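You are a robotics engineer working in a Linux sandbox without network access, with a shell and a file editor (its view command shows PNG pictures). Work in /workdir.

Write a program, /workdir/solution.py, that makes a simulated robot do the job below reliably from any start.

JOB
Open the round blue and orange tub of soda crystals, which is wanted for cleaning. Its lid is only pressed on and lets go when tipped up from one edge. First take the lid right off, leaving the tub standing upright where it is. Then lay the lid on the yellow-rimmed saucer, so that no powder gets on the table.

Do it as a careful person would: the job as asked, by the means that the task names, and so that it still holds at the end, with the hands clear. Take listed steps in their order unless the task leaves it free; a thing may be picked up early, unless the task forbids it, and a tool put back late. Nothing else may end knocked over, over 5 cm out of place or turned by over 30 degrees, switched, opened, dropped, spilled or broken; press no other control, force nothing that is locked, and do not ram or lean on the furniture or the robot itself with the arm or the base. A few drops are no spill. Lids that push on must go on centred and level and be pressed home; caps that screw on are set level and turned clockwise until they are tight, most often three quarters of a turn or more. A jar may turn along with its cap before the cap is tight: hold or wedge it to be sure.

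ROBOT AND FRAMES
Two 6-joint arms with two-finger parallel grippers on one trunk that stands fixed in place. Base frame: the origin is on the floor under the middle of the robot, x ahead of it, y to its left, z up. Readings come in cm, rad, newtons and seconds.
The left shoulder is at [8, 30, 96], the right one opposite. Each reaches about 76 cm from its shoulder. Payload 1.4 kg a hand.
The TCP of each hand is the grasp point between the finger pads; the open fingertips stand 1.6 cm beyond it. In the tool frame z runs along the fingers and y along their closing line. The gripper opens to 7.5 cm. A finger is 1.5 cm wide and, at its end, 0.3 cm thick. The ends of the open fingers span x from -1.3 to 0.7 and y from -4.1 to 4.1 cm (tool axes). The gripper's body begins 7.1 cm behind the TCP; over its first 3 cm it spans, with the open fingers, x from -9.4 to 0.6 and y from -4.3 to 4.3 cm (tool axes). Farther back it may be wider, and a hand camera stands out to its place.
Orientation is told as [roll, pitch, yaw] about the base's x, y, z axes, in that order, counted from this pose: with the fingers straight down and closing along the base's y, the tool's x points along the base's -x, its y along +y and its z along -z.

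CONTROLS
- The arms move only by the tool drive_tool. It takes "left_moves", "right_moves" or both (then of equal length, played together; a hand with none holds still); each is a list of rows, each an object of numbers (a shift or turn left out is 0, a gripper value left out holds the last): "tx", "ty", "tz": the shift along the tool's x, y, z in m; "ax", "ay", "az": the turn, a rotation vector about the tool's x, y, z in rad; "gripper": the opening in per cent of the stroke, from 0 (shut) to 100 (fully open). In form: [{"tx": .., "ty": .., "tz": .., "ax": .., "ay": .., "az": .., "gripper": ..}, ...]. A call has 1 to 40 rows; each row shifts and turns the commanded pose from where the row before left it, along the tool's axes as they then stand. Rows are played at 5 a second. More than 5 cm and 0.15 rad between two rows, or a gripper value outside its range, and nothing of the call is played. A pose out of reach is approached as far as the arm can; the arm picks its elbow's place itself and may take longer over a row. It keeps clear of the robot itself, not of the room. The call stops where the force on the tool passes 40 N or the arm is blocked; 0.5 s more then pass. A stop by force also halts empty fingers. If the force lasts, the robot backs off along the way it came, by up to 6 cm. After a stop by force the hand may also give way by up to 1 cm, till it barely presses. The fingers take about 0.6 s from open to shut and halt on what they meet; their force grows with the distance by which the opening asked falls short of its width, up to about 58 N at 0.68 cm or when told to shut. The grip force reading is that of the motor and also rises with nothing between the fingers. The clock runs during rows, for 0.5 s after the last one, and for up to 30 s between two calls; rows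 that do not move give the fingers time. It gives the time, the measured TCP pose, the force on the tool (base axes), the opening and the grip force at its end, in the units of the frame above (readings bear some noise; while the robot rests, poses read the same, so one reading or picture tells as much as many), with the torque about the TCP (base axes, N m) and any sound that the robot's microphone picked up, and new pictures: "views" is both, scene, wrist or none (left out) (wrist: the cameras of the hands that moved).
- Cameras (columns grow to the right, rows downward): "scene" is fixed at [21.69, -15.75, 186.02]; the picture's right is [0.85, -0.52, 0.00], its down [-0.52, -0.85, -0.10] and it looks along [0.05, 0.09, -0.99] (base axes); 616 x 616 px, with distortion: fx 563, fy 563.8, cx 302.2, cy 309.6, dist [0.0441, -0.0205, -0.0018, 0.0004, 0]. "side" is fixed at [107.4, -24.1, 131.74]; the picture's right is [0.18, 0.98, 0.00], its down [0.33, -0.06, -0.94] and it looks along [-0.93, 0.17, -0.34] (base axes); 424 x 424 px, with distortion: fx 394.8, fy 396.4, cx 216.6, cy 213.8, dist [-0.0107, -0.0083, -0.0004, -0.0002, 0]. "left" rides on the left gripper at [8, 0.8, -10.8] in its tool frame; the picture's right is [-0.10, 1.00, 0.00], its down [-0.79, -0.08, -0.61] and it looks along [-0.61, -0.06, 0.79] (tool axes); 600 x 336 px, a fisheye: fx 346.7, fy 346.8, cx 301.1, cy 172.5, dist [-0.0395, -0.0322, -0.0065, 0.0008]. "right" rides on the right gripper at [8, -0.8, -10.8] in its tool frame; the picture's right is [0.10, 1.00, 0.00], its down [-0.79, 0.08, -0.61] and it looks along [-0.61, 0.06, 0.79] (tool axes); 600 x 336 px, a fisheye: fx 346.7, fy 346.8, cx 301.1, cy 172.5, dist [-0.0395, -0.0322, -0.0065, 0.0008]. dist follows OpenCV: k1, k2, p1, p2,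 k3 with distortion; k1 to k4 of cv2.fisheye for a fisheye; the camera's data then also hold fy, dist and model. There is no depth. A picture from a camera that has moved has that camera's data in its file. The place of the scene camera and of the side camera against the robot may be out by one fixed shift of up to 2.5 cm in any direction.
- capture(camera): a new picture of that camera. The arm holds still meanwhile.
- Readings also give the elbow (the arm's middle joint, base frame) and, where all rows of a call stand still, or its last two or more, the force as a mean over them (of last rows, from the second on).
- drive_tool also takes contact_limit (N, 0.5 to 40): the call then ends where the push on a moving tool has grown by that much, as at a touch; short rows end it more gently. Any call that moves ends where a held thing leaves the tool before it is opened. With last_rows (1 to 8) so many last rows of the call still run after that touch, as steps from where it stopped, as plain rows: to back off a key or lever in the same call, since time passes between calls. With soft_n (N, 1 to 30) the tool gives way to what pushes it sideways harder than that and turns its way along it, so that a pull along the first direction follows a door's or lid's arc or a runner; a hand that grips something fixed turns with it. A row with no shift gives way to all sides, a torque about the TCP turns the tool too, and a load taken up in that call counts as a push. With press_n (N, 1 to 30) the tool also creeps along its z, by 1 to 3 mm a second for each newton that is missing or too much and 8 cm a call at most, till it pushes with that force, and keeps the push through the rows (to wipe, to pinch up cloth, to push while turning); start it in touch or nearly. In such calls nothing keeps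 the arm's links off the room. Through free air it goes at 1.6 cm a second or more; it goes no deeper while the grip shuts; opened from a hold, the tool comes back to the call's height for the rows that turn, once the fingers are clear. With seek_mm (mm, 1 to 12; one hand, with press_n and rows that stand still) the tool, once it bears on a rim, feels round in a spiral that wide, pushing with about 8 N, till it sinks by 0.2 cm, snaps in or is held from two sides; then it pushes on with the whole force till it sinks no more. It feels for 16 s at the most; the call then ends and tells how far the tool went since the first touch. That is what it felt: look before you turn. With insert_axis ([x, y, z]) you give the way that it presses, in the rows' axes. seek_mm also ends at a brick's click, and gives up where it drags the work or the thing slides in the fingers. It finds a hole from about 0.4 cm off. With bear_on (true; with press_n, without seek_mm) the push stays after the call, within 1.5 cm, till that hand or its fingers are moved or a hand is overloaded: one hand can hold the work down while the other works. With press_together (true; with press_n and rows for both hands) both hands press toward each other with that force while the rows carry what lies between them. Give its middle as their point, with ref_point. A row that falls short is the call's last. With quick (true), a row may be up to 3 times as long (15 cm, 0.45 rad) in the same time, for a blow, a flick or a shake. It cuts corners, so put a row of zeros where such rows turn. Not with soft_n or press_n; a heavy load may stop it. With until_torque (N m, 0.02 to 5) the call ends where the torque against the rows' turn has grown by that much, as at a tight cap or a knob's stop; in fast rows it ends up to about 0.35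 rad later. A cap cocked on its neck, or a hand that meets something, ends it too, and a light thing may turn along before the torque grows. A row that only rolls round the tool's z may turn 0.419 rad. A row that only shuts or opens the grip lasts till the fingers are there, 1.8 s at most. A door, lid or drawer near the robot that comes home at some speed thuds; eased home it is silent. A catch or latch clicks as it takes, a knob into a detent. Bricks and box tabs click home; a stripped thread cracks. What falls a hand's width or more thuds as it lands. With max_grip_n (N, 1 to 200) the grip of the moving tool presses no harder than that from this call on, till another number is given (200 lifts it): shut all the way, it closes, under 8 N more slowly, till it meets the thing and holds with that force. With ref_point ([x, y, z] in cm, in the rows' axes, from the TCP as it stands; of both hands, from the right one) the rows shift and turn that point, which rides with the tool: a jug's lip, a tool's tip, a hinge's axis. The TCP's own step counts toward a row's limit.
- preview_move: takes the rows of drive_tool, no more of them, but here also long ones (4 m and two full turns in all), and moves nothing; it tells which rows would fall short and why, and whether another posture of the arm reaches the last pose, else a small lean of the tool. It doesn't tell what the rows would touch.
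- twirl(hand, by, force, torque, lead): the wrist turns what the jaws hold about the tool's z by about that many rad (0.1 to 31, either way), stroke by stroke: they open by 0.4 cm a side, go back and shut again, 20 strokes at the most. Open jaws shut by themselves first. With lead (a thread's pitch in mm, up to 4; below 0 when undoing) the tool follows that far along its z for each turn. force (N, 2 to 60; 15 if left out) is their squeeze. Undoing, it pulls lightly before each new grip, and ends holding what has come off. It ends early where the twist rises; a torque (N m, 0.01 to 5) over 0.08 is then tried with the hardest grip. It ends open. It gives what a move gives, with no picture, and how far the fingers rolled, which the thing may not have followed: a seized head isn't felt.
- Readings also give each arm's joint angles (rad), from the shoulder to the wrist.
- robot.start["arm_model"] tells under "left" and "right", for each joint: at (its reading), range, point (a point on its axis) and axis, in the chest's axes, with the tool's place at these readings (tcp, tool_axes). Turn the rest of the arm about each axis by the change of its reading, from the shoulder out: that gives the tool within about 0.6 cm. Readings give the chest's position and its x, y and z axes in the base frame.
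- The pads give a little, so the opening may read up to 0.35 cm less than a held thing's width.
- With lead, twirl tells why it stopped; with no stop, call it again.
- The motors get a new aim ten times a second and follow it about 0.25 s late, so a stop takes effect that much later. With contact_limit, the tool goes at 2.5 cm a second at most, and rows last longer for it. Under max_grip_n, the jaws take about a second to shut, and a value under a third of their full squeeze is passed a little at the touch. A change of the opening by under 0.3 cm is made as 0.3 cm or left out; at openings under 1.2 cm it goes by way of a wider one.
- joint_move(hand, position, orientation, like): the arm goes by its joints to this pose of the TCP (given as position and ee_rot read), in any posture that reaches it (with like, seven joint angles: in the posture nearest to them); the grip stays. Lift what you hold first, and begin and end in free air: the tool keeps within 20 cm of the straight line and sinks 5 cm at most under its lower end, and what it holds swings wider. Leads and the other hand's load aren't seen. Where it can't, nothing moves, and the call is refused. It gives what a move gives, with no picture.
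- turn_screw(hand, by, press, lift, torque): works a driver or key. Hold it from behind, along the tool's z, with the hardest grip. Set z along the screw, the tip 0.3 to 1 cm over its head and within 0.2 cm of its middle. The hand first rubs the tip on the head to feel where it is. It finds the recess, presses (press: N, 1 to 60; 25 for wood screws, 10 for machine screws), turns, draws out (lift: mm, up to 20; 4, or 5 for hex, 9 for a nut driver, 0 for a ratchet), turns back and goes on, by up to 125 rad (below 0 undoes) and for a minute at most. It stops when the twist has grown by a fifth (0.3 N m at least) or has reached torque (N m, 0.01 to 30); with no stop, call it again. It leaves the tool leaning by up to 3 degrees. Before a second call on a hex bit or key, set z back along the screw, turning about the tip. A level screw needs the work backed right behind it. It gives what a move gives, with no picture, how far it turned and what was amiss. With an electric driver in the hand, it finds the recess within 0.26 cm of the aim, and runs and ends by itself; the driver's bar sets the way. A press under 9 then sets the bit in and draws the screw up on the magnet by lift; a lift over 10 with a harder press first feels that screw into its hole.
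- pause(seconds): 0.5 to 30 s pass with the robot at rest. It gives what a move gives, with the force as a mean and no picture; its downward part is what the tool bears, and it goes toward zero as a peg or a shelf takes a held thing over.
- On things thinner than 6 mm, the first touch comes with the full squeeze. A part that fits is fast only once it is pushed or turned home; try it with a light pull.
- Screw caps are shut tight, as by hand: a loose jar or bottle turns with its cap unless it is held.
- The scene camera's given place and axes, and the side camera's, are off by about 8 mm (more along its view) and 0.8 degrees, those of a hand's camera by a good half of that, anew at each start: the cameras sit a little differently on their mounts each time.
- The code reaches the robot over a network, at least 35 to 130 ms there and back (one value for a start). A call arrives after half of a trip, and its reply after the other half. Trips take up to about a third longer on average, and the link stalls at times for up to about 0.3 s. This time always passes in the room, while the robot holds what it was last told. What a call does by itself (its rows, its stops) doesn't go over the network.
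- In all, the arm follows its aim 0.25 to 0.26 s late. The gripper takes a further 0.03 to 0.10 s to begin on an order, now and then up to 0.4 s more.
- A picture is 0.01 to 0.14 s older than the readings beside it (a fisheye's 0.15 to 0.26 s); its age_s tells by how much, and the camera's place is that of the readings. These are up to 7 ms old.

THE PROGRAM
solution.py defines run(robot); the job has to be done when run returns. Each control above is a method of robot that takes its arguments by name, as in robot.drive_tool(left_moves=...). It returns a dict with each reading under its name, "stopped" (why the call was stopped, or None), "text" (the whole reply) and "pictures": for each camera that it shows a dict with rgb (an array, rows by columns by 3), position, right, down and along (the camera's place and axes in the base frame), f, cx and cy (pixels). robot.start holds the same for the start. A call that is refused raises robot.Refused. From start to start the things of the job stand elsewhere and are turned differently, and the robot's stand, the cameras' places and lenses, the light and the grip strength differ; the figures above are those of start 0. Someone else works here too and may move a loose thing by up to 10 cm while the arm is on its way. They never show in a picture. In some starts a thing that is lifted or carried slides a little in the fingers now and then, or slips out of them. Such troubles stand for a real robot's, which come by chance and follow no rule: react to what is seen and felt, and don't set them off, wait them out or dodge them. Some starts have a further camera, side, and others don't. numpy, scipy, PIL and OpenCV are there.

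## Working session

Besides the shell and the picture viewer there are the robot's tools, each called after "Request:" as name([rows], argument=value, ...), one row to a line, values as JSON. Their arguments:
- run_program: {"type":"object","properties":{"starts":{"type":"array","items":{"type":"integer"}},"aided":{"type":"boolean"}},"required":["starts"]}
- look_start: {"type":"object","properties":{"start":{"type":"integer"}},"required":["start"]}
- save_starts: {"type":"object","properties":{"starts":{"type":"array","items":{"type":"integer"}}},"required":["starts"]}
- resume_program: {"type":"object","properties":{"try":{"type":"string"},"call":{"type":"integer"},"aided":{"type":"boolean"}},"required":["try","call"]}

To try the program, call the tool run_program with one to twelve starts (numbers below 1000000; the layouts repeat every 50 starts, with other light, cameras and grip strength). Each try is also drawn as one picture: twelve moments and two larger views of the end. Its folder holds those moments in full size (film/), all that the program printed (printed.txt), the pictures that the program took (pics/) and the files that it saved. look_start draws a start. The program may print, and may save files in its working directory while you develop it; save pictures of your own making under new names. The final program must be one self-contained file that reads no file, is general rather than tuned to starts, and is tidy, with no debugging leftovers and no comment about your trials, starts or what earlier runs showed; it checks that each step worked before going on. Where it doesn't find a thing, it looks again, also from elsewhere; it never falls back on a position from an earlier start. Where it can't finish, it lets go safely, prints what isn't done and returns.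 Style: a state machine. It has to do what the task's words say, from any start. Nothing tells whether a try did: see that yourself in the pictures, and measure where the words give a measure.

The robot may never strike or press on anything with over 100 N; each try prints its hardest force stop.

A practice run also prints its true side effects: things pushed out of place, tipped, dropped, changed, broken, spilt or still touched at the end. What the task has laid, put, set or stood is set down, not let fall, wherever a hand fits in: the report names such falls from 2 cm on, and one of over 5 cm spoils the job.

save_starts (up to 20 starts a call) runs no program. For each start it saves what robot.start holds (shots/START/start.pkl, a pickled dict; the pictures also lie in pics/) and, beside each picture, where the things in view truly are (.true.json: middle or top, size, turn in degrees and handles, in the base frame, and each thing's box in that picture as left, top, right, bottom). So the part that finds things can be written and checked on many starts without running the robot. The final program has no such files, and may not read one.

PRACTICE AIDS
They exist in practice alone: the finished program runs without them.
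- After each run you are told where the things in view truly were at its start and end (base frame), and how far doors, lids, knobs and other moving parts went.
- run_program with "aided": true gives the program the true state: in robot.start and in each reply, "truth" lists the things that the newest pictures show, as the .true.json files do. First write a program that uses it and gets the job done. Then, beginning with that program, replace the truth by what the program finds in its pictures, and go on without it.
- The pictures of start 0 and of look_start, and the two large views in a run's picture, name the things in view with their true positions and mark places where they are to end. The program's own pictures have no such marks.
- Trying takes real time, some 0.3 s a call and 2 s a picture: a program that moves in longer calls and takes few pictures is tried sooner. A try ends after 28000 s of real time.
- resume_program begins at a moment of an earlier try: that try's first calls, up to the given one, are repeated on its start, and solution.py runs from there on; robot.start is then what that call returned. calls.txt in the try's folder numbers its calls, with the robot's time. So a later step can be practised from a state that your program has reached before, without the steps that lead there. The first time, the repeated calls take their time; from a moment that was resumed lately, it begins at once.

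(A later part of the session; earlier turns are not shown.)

```bash
cd /workdir && cat src/b_vis.py
```

```text
# ---------------------------------------------------------------- seeing

class Picture:
    """A picture with its camera model; `hidden` marks pixels covered by the own fingers."""

    def __init__(self, data):
        self.rgb = np.asarray(data["rgb"], np.float32)
        self.position = np.array(data["position"], float)
        self.axes = np.array([data["right"], data["down"], data["along"]], float)
        self.focal = np.array([data["f"], data.get("fy", data["f"])])
        self.centre = np.array([data["cx"], data["cy"]])
        self.dist = np.r_[data.get("dist", []), np.zeros(5)]
        self.fisheye = data.get("model") == "fisheye"
        self.darkest = self.rgb.min(2)
        self.hidden = np.zeros(self.darkest.shape, np.uint8)
        self.channels = {}

    def project(self, points):
        x, y, z = np.moveaxis((np.asarray(points) - self.position) @ self.axes.T, -1, 0)
        d = self.dist
        if self.fisheye:
            r = np.hypot(x, y) + 1e-9
            t = np.minimum(np.arctan2(r, z), 1.2)
            k = t * np.polyval([d[3], d[2], d[1], d[0], 1.0], t * t) / r
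            u, v = x * k, y * k
        else:
            x, y = (np.clip(a / np.maximum(z, 1e-3), -1.2, 1.2) for a in (x, y))
            r2 = x * x + y * y
            k = np.polyval([d[4], d[1], d[0], 1.0], r2)
            u = x * k + 2 * d[2] * x * y + d[3] * (r2 + 2 * x * x)
            v = y * k + d[2] * (r2 + 2 * y * y) + 2 * d[3] * x * y
        return np.stack([u, v], -1) * self.focal + self.centre

    def shows(self, pixels):
        height, width = self.hidden.shape
        inside = np.all((pixels > 2) & (pixels < [width - 3, height - 3]), axis=-1)
        return inside & (sample(self.hidden, pixels, 0) == 0)

    def channel(self, weights):
        if weights not in self.channels:
            self.channels[weights] = cv2.GaussianBlur(self.rgb @ np.float32(weights), (0, 0), 0.7)
        return self.channels[weights]

    def hide(self, points):
        hull = cv2.convexHull(np.int32(self.project(points)))
        cv2.fillConvexPoly(self.hidden, hull, 1)
        cv2.polylines(self.hidden, [hull], True, 1, 7)


YELLOW, RED, GREEN, REDDISH = (0, 1, -1), (1, 0, 0), (0, 1, 0), (1.5, -1, -0.5)


def sample(image, pixels, order=1):
    return map_coordinates(image, [pixels[..., 1], pixels[..., 0]], order=order, mode="nearest")


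@dataclass
class Disc:
    """A bright disc with a yellowish rim, as it appears on a level plane."""
    centre: np.ndarray
    radius: float
    score: float
    band: float  # how far the rim's colour reaches inward: high on the lid, nil on the saucer
    eye: np.ndarray

    def placed(self, radius):
        """Where its middle is if it really has this radius."""
        return self.eye + (self.centre - self.eye) * radius / self.radius

    def at_height(self, height):
        """Where its middle is if it really lies at this height."""
        return self.placed(self.radius * (height - self.eye[2]) / (self.centre[2] - self.eye[2]))


def find_discs(picture, height, cell=0.25):
    """The discs in a picture, best first, from a plan view of the plane at this height."""
    xs, ys = np.arange(15, 105, cell), np.arange(-60, 60, cell)
    grid = np.stack(np.meshgrid(xs, ys, [height]), -1)[:, :, 0]
    pixels = picture.project(grid)
    seen = picture.shows(pixels).astype(np.float32)
    green, yellow = (sample(picture.channel(c), pixels) for c in (GREEN, YELLOW))
    darkest = sample(cv2.GaussianBlur(picture.darkest, (0, 0), 1.5), pixels)
    white = np.percentile(darkest[seen > 0], 99.7) if seen.any() else 255.0
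    bright = np.clip((darkest - 0.72 * white) / (0.18 * white + 1), 0, 1) * seen
    gy, gx = np.gradient(green)
    soft = seen / (np.hypot(gx, gy) + 3)
    ridge = np.clip((yellow - cv2.GaussianBlur(yellow, (0, 0), 4)) / 8, -1, 1) * seen
    size = int(8.5 / cell)
    ox, oy = np.meshgrid(*[np.arange(-size, size + 1) * cell] * 2)
    rho = np.hypot(ox, oy) + 1e-6

    def spread(image, kernel, total):
        return cv2.filter2D(np.float32(image), -1, np.float32(kernel / total.sum()),
                            borderType=cv2.BORDER_CONSTANT)

    radii = np.arange(5.0, 8.0, 0.125)
    middle = spread(bright, rho < 3.8, rho < 3.8)
    scores = []
    for radius in radii:
        ring, rim = (np.exp(-((rho - r) / cell) ** 2) for r in (radius, radius - 0.25))
        edge = -spread(gx * soft, ring * ox / rho, ring) - spread(gy * soft, ring * oy / rho, ring)
        scores.append((edge + 0.6 * spread(ridge, rim, rim)) * (0.3 + 0.7 * middle))
    scores = np.array(scores)
    best, discs = scores.max(0), []
    while best.max() > 0.5 and len(discs) < 4:
        row, col = np.unravel_index(best.argmax(), best.shape)
        centre, radius = grid[row, col], radii[scores[:, row, col].argmax()]
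        rings = centre + spokes(UP, 48) * radius * np.array([0.4, 0.6, 0.89, 0.92])[:, None, None]
        tint = np.median(sample(picture.channel(YELLOW), picture.project(rings)), axis=1)
        discs.append(Disc(centre, radius, best.max(), tint[2:].mean() - tint[:2].mean(),
                          picture.position))
        best[np.linalg.norm(grid - centre, axis=-1) < 8] = 0
    return discs


# Steps of colour round a centre: the colour, a radius with more of it and one with less.
LID_MARKS = ((YELLOW, 5.6, 4.62), (YELLOW, 5.6, 6.2), (YELLOW, 3.9, 4.62))
SAUCER_MARKS = ((YELLOW, 6.85, 7.5), (YELLOW, 6.85, 6.3), (GREEN, 6.7, 7.5))


def find_marks(picture, marks, guess, normal, span):
    """The place level with a guess where such marks show best, and how well, from 0 to 1."""
    line = np.arange(-span, span + 0.01, 0.2)
    places = guess + lattice(line, line, [0])
    steps = []
    for colour, *radii in marks:
        more, less = (picture.project(places[:, None] + r * spokes(normal, 36)) for r in radii)
        step = sample(picture.channel(colour), more) - sample(picture.channel(colour), less)
        steps.append(step / (np.abs(step) + 10) * picture.shows(more) * picture.shows(less))
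    scores = np.mean(steps, axis=(0, 2))
    return places[scores.argmax()], scores.max()


def find_lid(picture, guess, normal, span):
    """Where a fixed camera shows the lid's rim and printed ring, level with a guess, or None."""
    lid, score = find_marks(picture, LID_MARKS, guess, normal, span)
    return lid if score > 0.28 else None


def lid_stray(picture, saucer, height, normal=UP):
    """How far from the saucer's middle the lid shows, being at this height over it, or None."""
    lid = find_lid(picture, saucer + height * UP, normal, FAR)
    if lid is None:
        return None
    picture.hide(lid + (LID_RADIUS - 0.3) * spokes(normal, 24) - 0.3 * UP)
    saucer, score = find_marks(picture, SAUCER_MARKS, lid - height * UP, UP, 6.0)
    return level(lid - saucer) if score > 0.2 else None


@dataclass
class Fit:
    """A round thing: the middle of its top, its axis, and how much of its outline was found."""
    top: np.ndarray
    normal: np.ndarray
    found: int
    share: float

    def merit(self):
        return self.share * self.found


def circle_edge(centre, radius, normal, keep, inward, colour):
    """An outline: points, tangents, the way to the side with more of `colour`, and the colour."""
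    rays = spokes(normal, len(keep))
    inner = inward[0] * -rays + inward[1] * normal
    return centre + radius * rays, np.cross(normal, rays), inner, keep, colour


def upright_edges(eye, top, normal, depths, radii, colour, sign):
    """The two sides of a standing round body as seen from `eye`."""
    away = eye - top - normal * ((eye - top) @ normal)
    cosine = np.clip(radii / np.linalg.norm(away), 0, 0.99)[:, None]
    across = np.cross(normal, unit(away))
    edges = []
    for side in (1, -1):
        rays = cosine * unit(away) + side * np.sqrt(1 - cosine ** 2) * across
        points = top - np.outer(depths, normal) + radii[:, None] * rays
        edges.append((points, np.tile(normal, (len(depths), 1)), -sign * rays,
                      np.ones(len(depths), bool), colour))
    return edges


def lid_outline(eye, top, normal):
    """The edges of the lid's skirt and of its printed ring, as far as they show from `eye`."""
    facing, above = spokes(normal, 90) @ (eye - top), (eye - top) @ normal
    near, far = facing > LID_RADIUS + 1, facing < LID_RADIUS - 1
    upper = far & (above > 1.2) | near & (above < 0.2)
    depths, ring = np.linspace(0.2, 0.7, 4), top - RING_DEPTH * normal
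    ring_shows = np.full(90, above > max(4, 0.27 * facing.max()))
    return [circle_edge(top - LID_HEIGHT * normal, LID_RADIUS, normal, near, (0, 1), YELLOW),
            circle_edge(top, LID_RADIUS, normal, upper, (0, -1), YELLOW),
            circle_edge(ring, RING_OUTER, normal, ring_shows, (-1, 0), YELLOW),
            circle_edge(ring, RING_INNER, normal, ring_shows, (1, 0), YELLOW),
            *upright_edges(eye, top, normal, depths, np.full(4, LID_RADIUS), YELLOW, 1)]


def body_outline(eye, top, normal):
    """The edges of the tub's label, for a tub whose shut lid would have its top at `top`."""
    facing, above = spokes(normal, 90) @ (eye - top), (eye - top) @ normal
    near = facing > LID_RADIUS + 1.5
    depths = np.linspace(2.2 + 0.08 * max(above, 0), 9.8, 22)
    return [circle_edge(top - LABEL_TOP * normal, wall_radius(LABEL_TOP), normal,
                        near & (above < 0.45 * facing - 3), (0, 1), RED),
            circle_edge(top - LABEL_BOTTOM * normal, wall_radius(LABEL_BOTTOM), normal, near,
                        (0, -1), RED),
            *upright_edges(eye, top, normal, depths, wall_radius(depths), REDDISH, -1)]


def saucer_outline(eye, top, normal):
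    return [circle_edge(top, SAUCER_RADIUS, normal, np.ones(90, bool), (1, 0), GREEN)]


def contrast(picture, outline, top, normal, shifts):
    """How well the picture's colours agree with an outline, for each of its shifts."""
    total = np.zeros(len(shifts))
    for points, _, inward, keep, colour in outline(picture.position, top, normal):
        if keep.any():
            some = np.flatnonzero(keep)[::keep.sum() // 12 + 1]
            inner, outer = (picture.project(points[some] + side * inward[some] + shifts[:, None])
                            for side in (0.35, -0.35))
            image = picture.channel(colour)
            step = sample(image, inner, 0) - sample(image, outer, 0)
            agreement = np.tanh(step / 40) * (picture.shows(inner) & picture.shows(outer))
            total += agreement.mean(1) * keep.sum() ** 0.25
    return total


def candidates(picture, outline, top, normal, span):
    """The few places within `span` of a guess where an outline suits the picture best."""
    along = unit(top - picture.position)
    across = np.arange(-span, span + 0.01, 0.4)
    shifts = lattice(across, across, across[1::3]) @ np.vstack([spokes(along, 4)[:2], along])
    shifts = shifts[np.abs(shifts[:, 2]) < 4.5]
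    scores = contrast(picture, outline, top, normal, shifts)
    for _ in range(4):
        shift = shifts[scores.argmax()]
        scores[np.linalg.norm(shifts - shift, axis=1) < 2] = -np.inf
        yield top + shift


def fit_outline(picture, outline, top, normal=UP, reach=(14, 8, 4, 3), slack=1.0, lean=0.06):
    """Pull a model's outline on to the picture's edges, searching `reach` pixels per round."""
    tilts = spokes(normal, 4)[:2]
    state = np.r_[top, 0.0, 0.0]

    def edges(x):
        return outline(picture.position, x[:3], unit(normal + x[3:] @ tilts))

    for span in reach:
        steps = np.arange(-span - 1.5, span + 1.51, 0.5)
        normals, hits, usable, visible = [], [], [], 0
        for points, tangents, inward, keep, colour in edges(state):
            pixels = picture.project(points)
            along = unit(picture.project(points + 0.02 * tangents) - pixels + 1e-9)
            out = along[:, ::-1] * [1, -1]
            inner = picture.project(points + 0.02 * inward) - pixels
            out *= np.where((out * inner).sum(1) > 0, -1, 1)[:, None]
            probes = pixels[:, None] + out[:, None] * steps[:, None]
            profile = sample(picture.channel(colour), probes)
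            drop, offsets = profile[:, :-4] - profile[:, 4:], steps[2:-2]
            at = (drop * (1 - 0.4 * np.abs(offsets) / span))[:, 1:-1].argmax(1) + 1
            before, peak, after = (drop[np.arange(len(at)), at + k] for k in (-1, 0, 1))
            fine = np.clip(0.25 * (before - after) / np.minimum(before - 2 * peak + after, -1e-6),
                           -0.5, 0.5)
            hit = pixels + out * (offsets[at] + fine)[:, None]
            keep = keep & picture.shows(pixels)
            glare = (peak <= 10) & (sample(picture.darkest, pixels) > 230)
            visible += keep @ np.where(glare, 0.3, 1.0)
            normals.append(out)
            hits.append(hit)
            usable.append(keep & picture.shows(hit) & (peak > 10))
        usable = np.concatenate(usable)
        if usable.sum() < 15:
            return Fit(state[:3], normal, 0, 0.0)
        normals, hits = np.vstack(normals)[usable], np.vstack(hits)[usable]

        def misfit(x):
            points = np.vstack([edge[0] for edge in edges(x)])[usable]
            return np.r_[((picture.project(points) - hits) * normals).sum(1),
                         (x[:3] - top) / slack, x[3:] / lean]

        result = least_squares(misfit, state, loss="cauchy", f_scale=max(0.7, span / 4),
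                               x_scale=[1, 1, 1, 0.1, 0.1], max_nfev=12)
        state = result.x
    found = int((np.abs(result.fun[:-5]) < 1.5).sum())
    return Fit(state[:3], unit(normal + state[3:] @ tilts), found, found / visible)


def search(picture, outline, top, normal, span):
    """The best fit of an outline within `span` of a guess, or None."""
    fits = [fit_outline(picture, outline, top, normal)] if span <= NEAR else []
    places = candidates(picture, outline, top, normal, span)
    while len(fits) < 4 and not any(fit.share > 0.8 and fit.found > 30 for fit in fits):
        fits.append(fit_outline(picture, outline, next(places), normal))
    best = max(fits, key=Fit.merit)
    expected = np.linalg.norm(best.top - top) < 1.2 and best.normal @ normal > np.cos(0.06)
    return best if best.found > 30 and best.share > (0.45 if expected else 0.65) else None


class Seating:
    """How the lid lies on the tub: its shift from its seat, and its axis less the tub's."""

    def __init__(self, shift=(0, 0, 0), slope=(0, 0, 0)):
        self.shift, self.slope = np.array(shift, float), np.array(slope, float)
        self.askew = np.linalg.norm(level(self.shift)) > ASKEW

    @classmethod
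    def across(cls, shift):
        """That of a lid that lies across the tub's rim; it droops where it stands out."""
        return cls(shift + 0.2 * UP, 0.085 * unit(shift) + 0.022 * shift)

    def overhang(self, ahead):
        """How far it is shifted toward a hand that comes this way."""
        return -self.shift @ ahead

    def outline(self, eye, top, normal):
        body = [] if self.askew else body_outline(eye, top - self.shift, normal)
        return lid_outline(eye, top, unit(normal + self.slope)) + body


def read_seating(picture, top, normal):
    """How a loosened lid lies: square, unless an edge of its skirt shows to be on the tub's rim."""
    lid = search(picture, lid_outline, top, normal, FAR)
    if lid is None:
        return Seating()
    body = fit_outline(picture, body_outline, lid.top, lid.normal, (6, 4, 3), slack=0.4, lean=0.05)
    slope = lid.normal - body.normal
    tilt = np.linalg.norm(slope)
    if tilt > 0.04 and body.share > 0.7 and np.linalg.norm(lid.top - body.top) < 1.5:
        return Seating(LID_RADIUS * tilt * UP + 0.15 * unit(slope), slope)
    return Seating()


def lid_rise(picture, body):
    """How far the skirt on the camera's side stands above its seat on this tub; nan if unseen."""
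    rays = spokes(body.normal, 120)
    rays = rays[rays @ (picture.position - body.top) > LID_RADIUS + 3]
    rises = np.arange(-0.4, 3.0, 0.04)
    skirt = body.top + LID_RADIUS * rays[:, None] + np.outer(rises - LID_HEIGHT, body.normal)
    pixels = picture.project(skirt)
    yellow = sample(picture.channel(YELLOW), pixels)
    yellow *= np.minimum.accumulate(picture.shows(pixels), axis=1)
    peak = yellow.max(1)
    strong = peak > max(25, 0.5 * peak.max())
    lowest = (yellow > 0.55 * peak[:, None]).argmax(1)
    return np.median(rises[lowest[strong]]) if strong.sum() > 4 else np.nan


def body_shift(picture, top, normal, way):
    """How far the tub's body has moved along this way from its given place."""
    grid = lattice(np.arange(-1.0, 4.0, 0.3), [-0.4, 0, 0.4], np.linspace(-0.5, 0.5, 5))
    shifts = grid @ [way, np.cross(UP, way), UP]
    return grid[contrast(picture, body_outline, top, normal, shifts).argmax(), 0]


def finger_match(picture, position, axes, width, shifts):
    """How well the fingers' outline lies on edges if the camera is shifted so (tool axes)."""
    steps = np.diff(FINGER, axis=0)
    counts = np.ceil(np.linalg.norm(steps, axis=1) * 1.5 + 1).astype(int)
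    points = np.vstack([a + np.outer((np.arange(n) + 0.5) / n, step)
                        for a, step, n in zip(FINGER, steps, counts)]) + [0, width / 2, 0]
    points, tangents = (np.vstack([v, v * [1, -1, 1]]) @ axes.T
                        for v in (points, np.repeat(unit(steps), counts, axis=0)))
    points = points + position
    along = unit(picture.project(points + 0.02 * tangents) - picture.project(points))
    pixels = picture.project(points - (shifts @ axes.T)[:, None])
    edge = 0.0
    for colour in (RED, GREEN):
        gy, gx = np.gradient(cv2.GaussianBlur(np.sqrt(picture.channel(colour)), (0, 0), 0.8))
        edge += np.abs(sample(gx, pixels) * along[:, 1] - sample(gy, pixels) * along[:, 0])
    return (edge / (edge + 0.6)).mean(1)
```

```bash
cd /workdir && cat src/c_kin.py
```

```text
# ---------------------------------------------------------------- the arms

class Kinematics:
    """A swivel, three parallel pitch joints, and a wrist whose yaw and roll axes meet."""

    STRAIGHT = np.array([0, 0, np.pi / 2, 0, np.pi / 2, 0])

    def __init__(self, start, hand):
        model, chest = start["arm_model"][hand], np.array(start["chest axes"])
        self.at = np.array(model["at"])[JOINTS]
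        self.low, self.high = np.array(model["range"])[JOINTS].T
        self.axis = unit(np.array(model["axis"])[JOINTS] @ chest)
        self.point = start["chest position"] + np.array(model["point"])[JOINTS] @ chest
        self.tcp = start["chest position"] + np.array(model["tcp"]) @ chest
        self.tool = Rotation.from_matrix((np.array(model["tool_axes"]) @ chest).T).as_matrix()

        position, self.straight, points, axes = self.chain(self.STRAIGHT)
        wrist = points[4] + axes[4] * (axes[4] @ (points[5] - points[4]))
        self.wrist = self.straight.T @ (wrist - position)
        self.signs = np.sign(axes[range(6), [2, 1, 1, 1, 2, 0]])
        self.links = np.diff(np.vstack([points[:4], wrist]), axis=0) @ [1j, 0, 1]
        self.stretched = np.pi / 2 - np.angle(self.links[2] / self.links[1])

    def chain(self, q):
        """The tool's position and axes, and a point and the axis of each joint."""
        rotation, shift, points, axes = np.eye(3), np.zeros(3), [], []
        for point, axis, angle in zip(self.point, self.axis, q - self.at):
            points.append(rotation @ point + shift)
            axes.append(rotation @ axis)
            rotation = rotation @ turn(axis * angle)
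            shift = points[-1] - rotation @ point
        return rotation @ self.tcp + shift, rotation @ self.tool, np.array(points), np.array(axes)

    def pose(self, q):
        return self.chain(q)[:2]

    def solve(self, position, axes, least_bend=-np.inf):
        """The joint angles for a pose, whatever their limits; too far bends the elbow backward."""
        reach = position + axes @ self.wrist - self.point[0]
        swivel = azimuth_of(reach)
        pitch, yaw, roll = Rotation.from_matrix(
            turn(-swivel * UP) @ axes @ self.straight.T).as_euler("YZX")
        foot, upper, fore, hand = self.links
        goal = reach[2] + 1j * np.hypot(*reach[:2]) - foot - hand * np.exp(1j * pitch)
        cosine = (abs(goal) ** 2 - abs(upper) ** 2 - abs(fore) ** 2) / (2 * abs(upper * fore))
        bend = np.arccos(max(cosine, -1)) if cosine < 1 else -np.arccosh(cosine)
        elbow = max(bend, least_bend) - np.angle(fore / upper)
        shoulder = np.angle(goal / (upper + fore * np.exp(1j * elbow)))
        angles = [swivel, shoulder, elbow, pitch - shoulder - elbow, yaw, roll]
        return self.STRAIGHT + self.signs * angles

    def margin(self, q):
        """How far the joints are from their limits, a stretched elbow and a locked wrist."""
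        bend = q[2] - self.stretched
        return min(*(q - self.low), *(self.high - q), bend * abs(bend) - 0.03, np.sin(q[4]) - 0.2)

    def reaches(self, q, room):
        return np.all((self.low + room < q) & (q < self.high - room)) and q[2] > self.stretched

    def give(self, q, force, point=TIP):
        """By how much the soft joints must be aimed beyond q to push so at a point of the tool."""
        position, tool, points, axes = self.chain(q)
        return np.cross(axes, position + tool @ point - points) @ force / 100 / STIFFNESS

    def strain(self, q, aim, most_lag=10.5, most_force=27.0):
        """How hard the arm is held off its aim; well past 1 the robot takes it for blocked."""
        position, _, points, axes = self.chain(q)
        levers, lag = np.cross(axes, position - points), self.pose(aim)[0] - position
        force = 100 * np.linalg.solve(levers.T @ (levers / STIFFNESS[:, None]), lag)
        return max(np.linalg.norm(lag) / most_lag, np.sqrt(np.linalg.norm(force) / most_force))

    def balls(self, q):
        """Centres and radii of balls that stand for the hand and the forearm."""
        position, tool, points, _ = self.chain(q)
        forearm = np.linspace(points[3], points[2], 4)
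        return np.vstack([position + HULL[:, :3] @ tool.T, forearm]), np.r_[HULL[:, 3], [3.3] * 4]

    def lowest(self, q):
        centres, radii = self.balls(q)
        return (centres[:, 2] - radii).min()


class Arm:
    """One arm: its readings, its aim, and what its camera has told about its errors."""

    def __init__(self, robot, hand):
        self.robot, self.hand = robot, hand
        self.kin = Kinematics(robot.start, hand)
        self.read(robot.start)
        self.aim = self.q
        self.home = np.array([self.q[0], -0.12, 1.52, 1.35, np.pi / 2, 0.0])  # raised, drawn back
        self.holds_lid = False
        self.offset = np.zeros(3)  # a thing's place in the readings, against that in the layout
        self.lean = np.eye(3)  # turns true directions into those of the readings
        self.mount = np.zeros(3)  # the camera's true place against its given one, tool axes
        self.finger_views = []
        self.calibrate(Picture(robot.start["pictures"][hand]))

    def read(self, reply):
        self.position = np.array(reply[f"{self.hand}_position"])
        rotation = Rotation.from_euler("xyz", reply[f"{self.hand}_ee_rot"])
        self.axes = rotation.as_matrix() @ FINGERS_DOWN
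        self.tip = self.position + self.axes @ TIP
        self.q = np.array(reply[f"{self.hand}_joint angles"])[JOINTS]
        self.width = reply[f"{self.hand}_width"]

    def calibrate(self, picture):
        """Place the camera on its mount by where it sees the open fingers."""
        self.finger_views.append((picture, self.position, self.axes, self.width))
        self.mount = np.zeros(3)
        for step, count in ((0.08, 19), (0.025, 4)):
            line = np.arange(-count, count + 1) * step
            shifts = self.mount + lattice(line, line, line[1::2]) @ picture.axes @ self.axes
            self.mount = shifts[sum(finger_match(*v, shifts) for v in self.finger_views).argmax()]

    def picture(self):
        """A new picture of the hand's camera, with the hand and what it holds masked."""
        data = self.robot.capture(camera=self.hand)["pictures"][self.hand]
        if self.width > STROKE - 0.5 and len(self.finger_views) < 2:
            self.calibrate(Picture(data))
        picture = Picture(data)
        picture.position += self.axes @ self.mount
        finger = np.vstack([FINGER, [[0.8, 2.4, -7], [-9, 0, -7]]]) + [0, self.width / 2, 0]
        body = np.array([[x, y, z] for x in (1.5, -9) for y in (-6, 6) for z in (-6.6, -9)])
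        parts = [finger, finger * [1, -1, 1], body] + [HELD_LID] * self.holds_lid
        for part in parts:
            picture.hide(self.position + part @ self.axes.T)
        return picture

    def feels_lid(self):
        return 0.6 < self.width < 1.4

    def locate(self, picture, outline, guess, span):
        """Where a level thing is in the arm's readings, or None; also learns how these lean."""
        fit = search(picture, outline, self.apparent(guess), self.lean @ UP, span)
        if fit is None:
            return None
        self.lean = turn(np.cross(UP, fit.normal))
        return self.actual(fit.top)

    def apparent(self, point):
        """Where the camera sees a point that the fingertips reach at these readings."""
        return self.tip + self.lean @ (point - self.tip)

    def actual(self, point):
        """The readings at which the fingertips reach a point that the camera sees here."""
        return self.tip + self.lean.T @ (point - self.tip)

    def solve(self, tip, axes, least_bend=-np.inf):
        """The joint readings at which the fingertips are at `tip` and the tool truly has `axes`."""
        return self.kin.solve(tip - self.lean @ axes @ TIP, self.lean @ axes, least_bend)

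    def angles(self, tip, axes):
        """The same for a pose that has to be in reach."""
        q = self.solve(tip, axes)
        if not self.kin.reaches(q, -0.05):
            raise Setback(f"the {self.hand} arm does not reach")
        return q

    def straight(self, tip, axes):
        """Aims that take the fingertips along a line, leading each joint by its friction."""
        here = self.lean.T @ self.axes
        swing = turn_vector(axes @ here.T)
        parts = np.linspace(0, 1, int(np.linalg.norm(tip - self.tip) / 2) + 2)
        poses = [(self.tip + f * (tip - self.tip), turn(f * swing) @ here) for f in parts]
        line = np.array([self.solve(*pose, LEAST_BEND) for pose in poses])
        steps, lead = np.diff(line, axis=0), self.aim - self.q
        ways = np.clip(steps / 0.002, -1, 1)
        leads = ways * np.clip(np.sign(steps) * lead, FRICTION_LAG, 2 * FRICTION_LAG)
        return list(line[1:] + self.q - line[0] + leads)

    def shifted(self, shift):
        """The aim for moving the hand a little while it keeps pushing as it does."""
        here, there = (self.kin.solve(self.position + s, self.axes, LEAST_BEND) for s in (0, shift))
        return self.aim + there - here

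    def overhead(self, goal, floor):
        """Aims that lead to `goal` with the whole hand above `floor` on the way."""
        path, start = [self.aim], self.kin.pose(self.aim)
        for rise in np.arange(1.5, floor - self.kin.lowest(self.aim) + 1.5, 1.5):
            q = self.kin.solve(start[0] + rise * UP, start[1])
            if not self.kin.reaches(q, 0.03):
                break
            path.append(q)
        for q in np.linspace(path[-1], goal, 14)[:-1]:
            while self.kin.lowest(q) < floor and q[1] > self.kin.low[1] + 0.1:
                q[1] -= 0.01
            path.append(q)
        return path + [goal]

    def course(self, path, pace):
        """A path cut fine, and how many rows it takes to get to each of its points."""
        path = np.clip([self.aim, *path], self.kin.low + 0.01, self.kin.high - 0.01)
        fine = np.vstack([self.aim, *(np.linspace(a, b, 4)[1:] for a, b in zip(path, path[1:]))])
        poses = [self.kin.pose(q) for q in fine]
        steps = [max(np.linalg.norm(b[0] - a[0]) / pace,
                     np.linalg.norm(turn_vector(b[1] @ a[1].T)) / 0.11, 1e-6)
                 for a, b in zip(poses, poses[1:])]
        return fine, np.r_[0, np.cumsum(steps)]

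    def rows(self, aims, width):
        """The rows of drive_tool that lead through these aims."""
        poses, rows = [self.kin.pose(q) for q in (self.aim, *aims)], []
        for (a, axes), (b, then) in zip(poses, poses[1:]):
            step = np.r_[axes.T @ (b - a) / 100, turn_vector(axes.T @ then)]
            rows.append(dict(zip(("tx", "ty", "tz", "ax", "ay", "az"), step.tolist())))
            if width is not None:
                rows[-1]["gripper"] = float(np.clip(100 * width / STROKE, 0, 100))
        return rows


class Arms:
    """Both arms, driven alone or together along paths of joint angles."""

    def __init__(self, robot):
        self.robot = robot
        self.both = [Arm(robot, hand) for hand in HANDS]

    def drive(self, paths, widths=None, pace=3.5, rest=1, **options):
        """Follow the paths at `pace` cm a row, then rest some rows; a stop is a setback."""
        courses = {arm: arm.course(path, pace) for arm, path in paths.items()}
        count = max(int(np.ceil(rows[-1])) for _, rows in courses.values())
        parts = np.r_[np.linspace(0, 1, max(count, 1) + 1)[1:], [1] * rest]
        for chunk in np.array_split(parts, (len(parts) + 39) // 40):
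            moves = {}
            for arm, (fine, rows) in courses.items():
                aims = np.column_stack([np.interp(chunk * rows[-1], rows, q) for q in fine.T])
                moves[f"{arm.hand}_moves"] = arm.rows(aims, (widths or {}).get(arm))
                arm.aim = aims[-1]
            reply = self.robot.drive_tool(**moves, **options)
            for arm in self.both:
                arm.read(reply)
                if reply["stopped"]:
                    arm.aim = arm.q
            if reply["stopped"]:
                raise Setback(reply["stopped"])

    def reset(self, arm):
        """Set the robot's commanded pose to the arm's aim; a stop leaves the two apart."""
        position, axes = arm.kin.pose(arm.aim)
        orientation = Rotation.from_matrix(axes @ FINGERS_DOWN).as_euler("xyz")
        try:
            arm.read(self.robot.joint_move(hand=arm.hand, position=position.tolist(),
                                           orientation=orientation.tolist(),
                                           like=np.insert(arm.aim, 2, 0).tolist()))
        except self.robot.Refused as refusal:
            print(f"The {arm.hand} arm's aim stays uncertain: {refusal}")

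    def settle(self, poses, tolerance=0.25, **options):
        """Bring the fingertips to their poses, making up for sag and friction."""
        for _ in range(4):
            paths = {arm: arm.straight(tip, axes) for arm, (tip, axes) in poses.items()
                     if np.linalg.norm((arm.tip - tip) * [0.6, 0.6, 1]) > tolerance}
            if paths:
                self.drive(paths, **options)

    def glide(self, arm, tip, axes, pace):
        self.drive({arm: arm.straight(tip, axes)}, pace=pace)

    def grip(self, arm, width, **options):
        self.drive({arm: []}, {arm: width}, **options)
```

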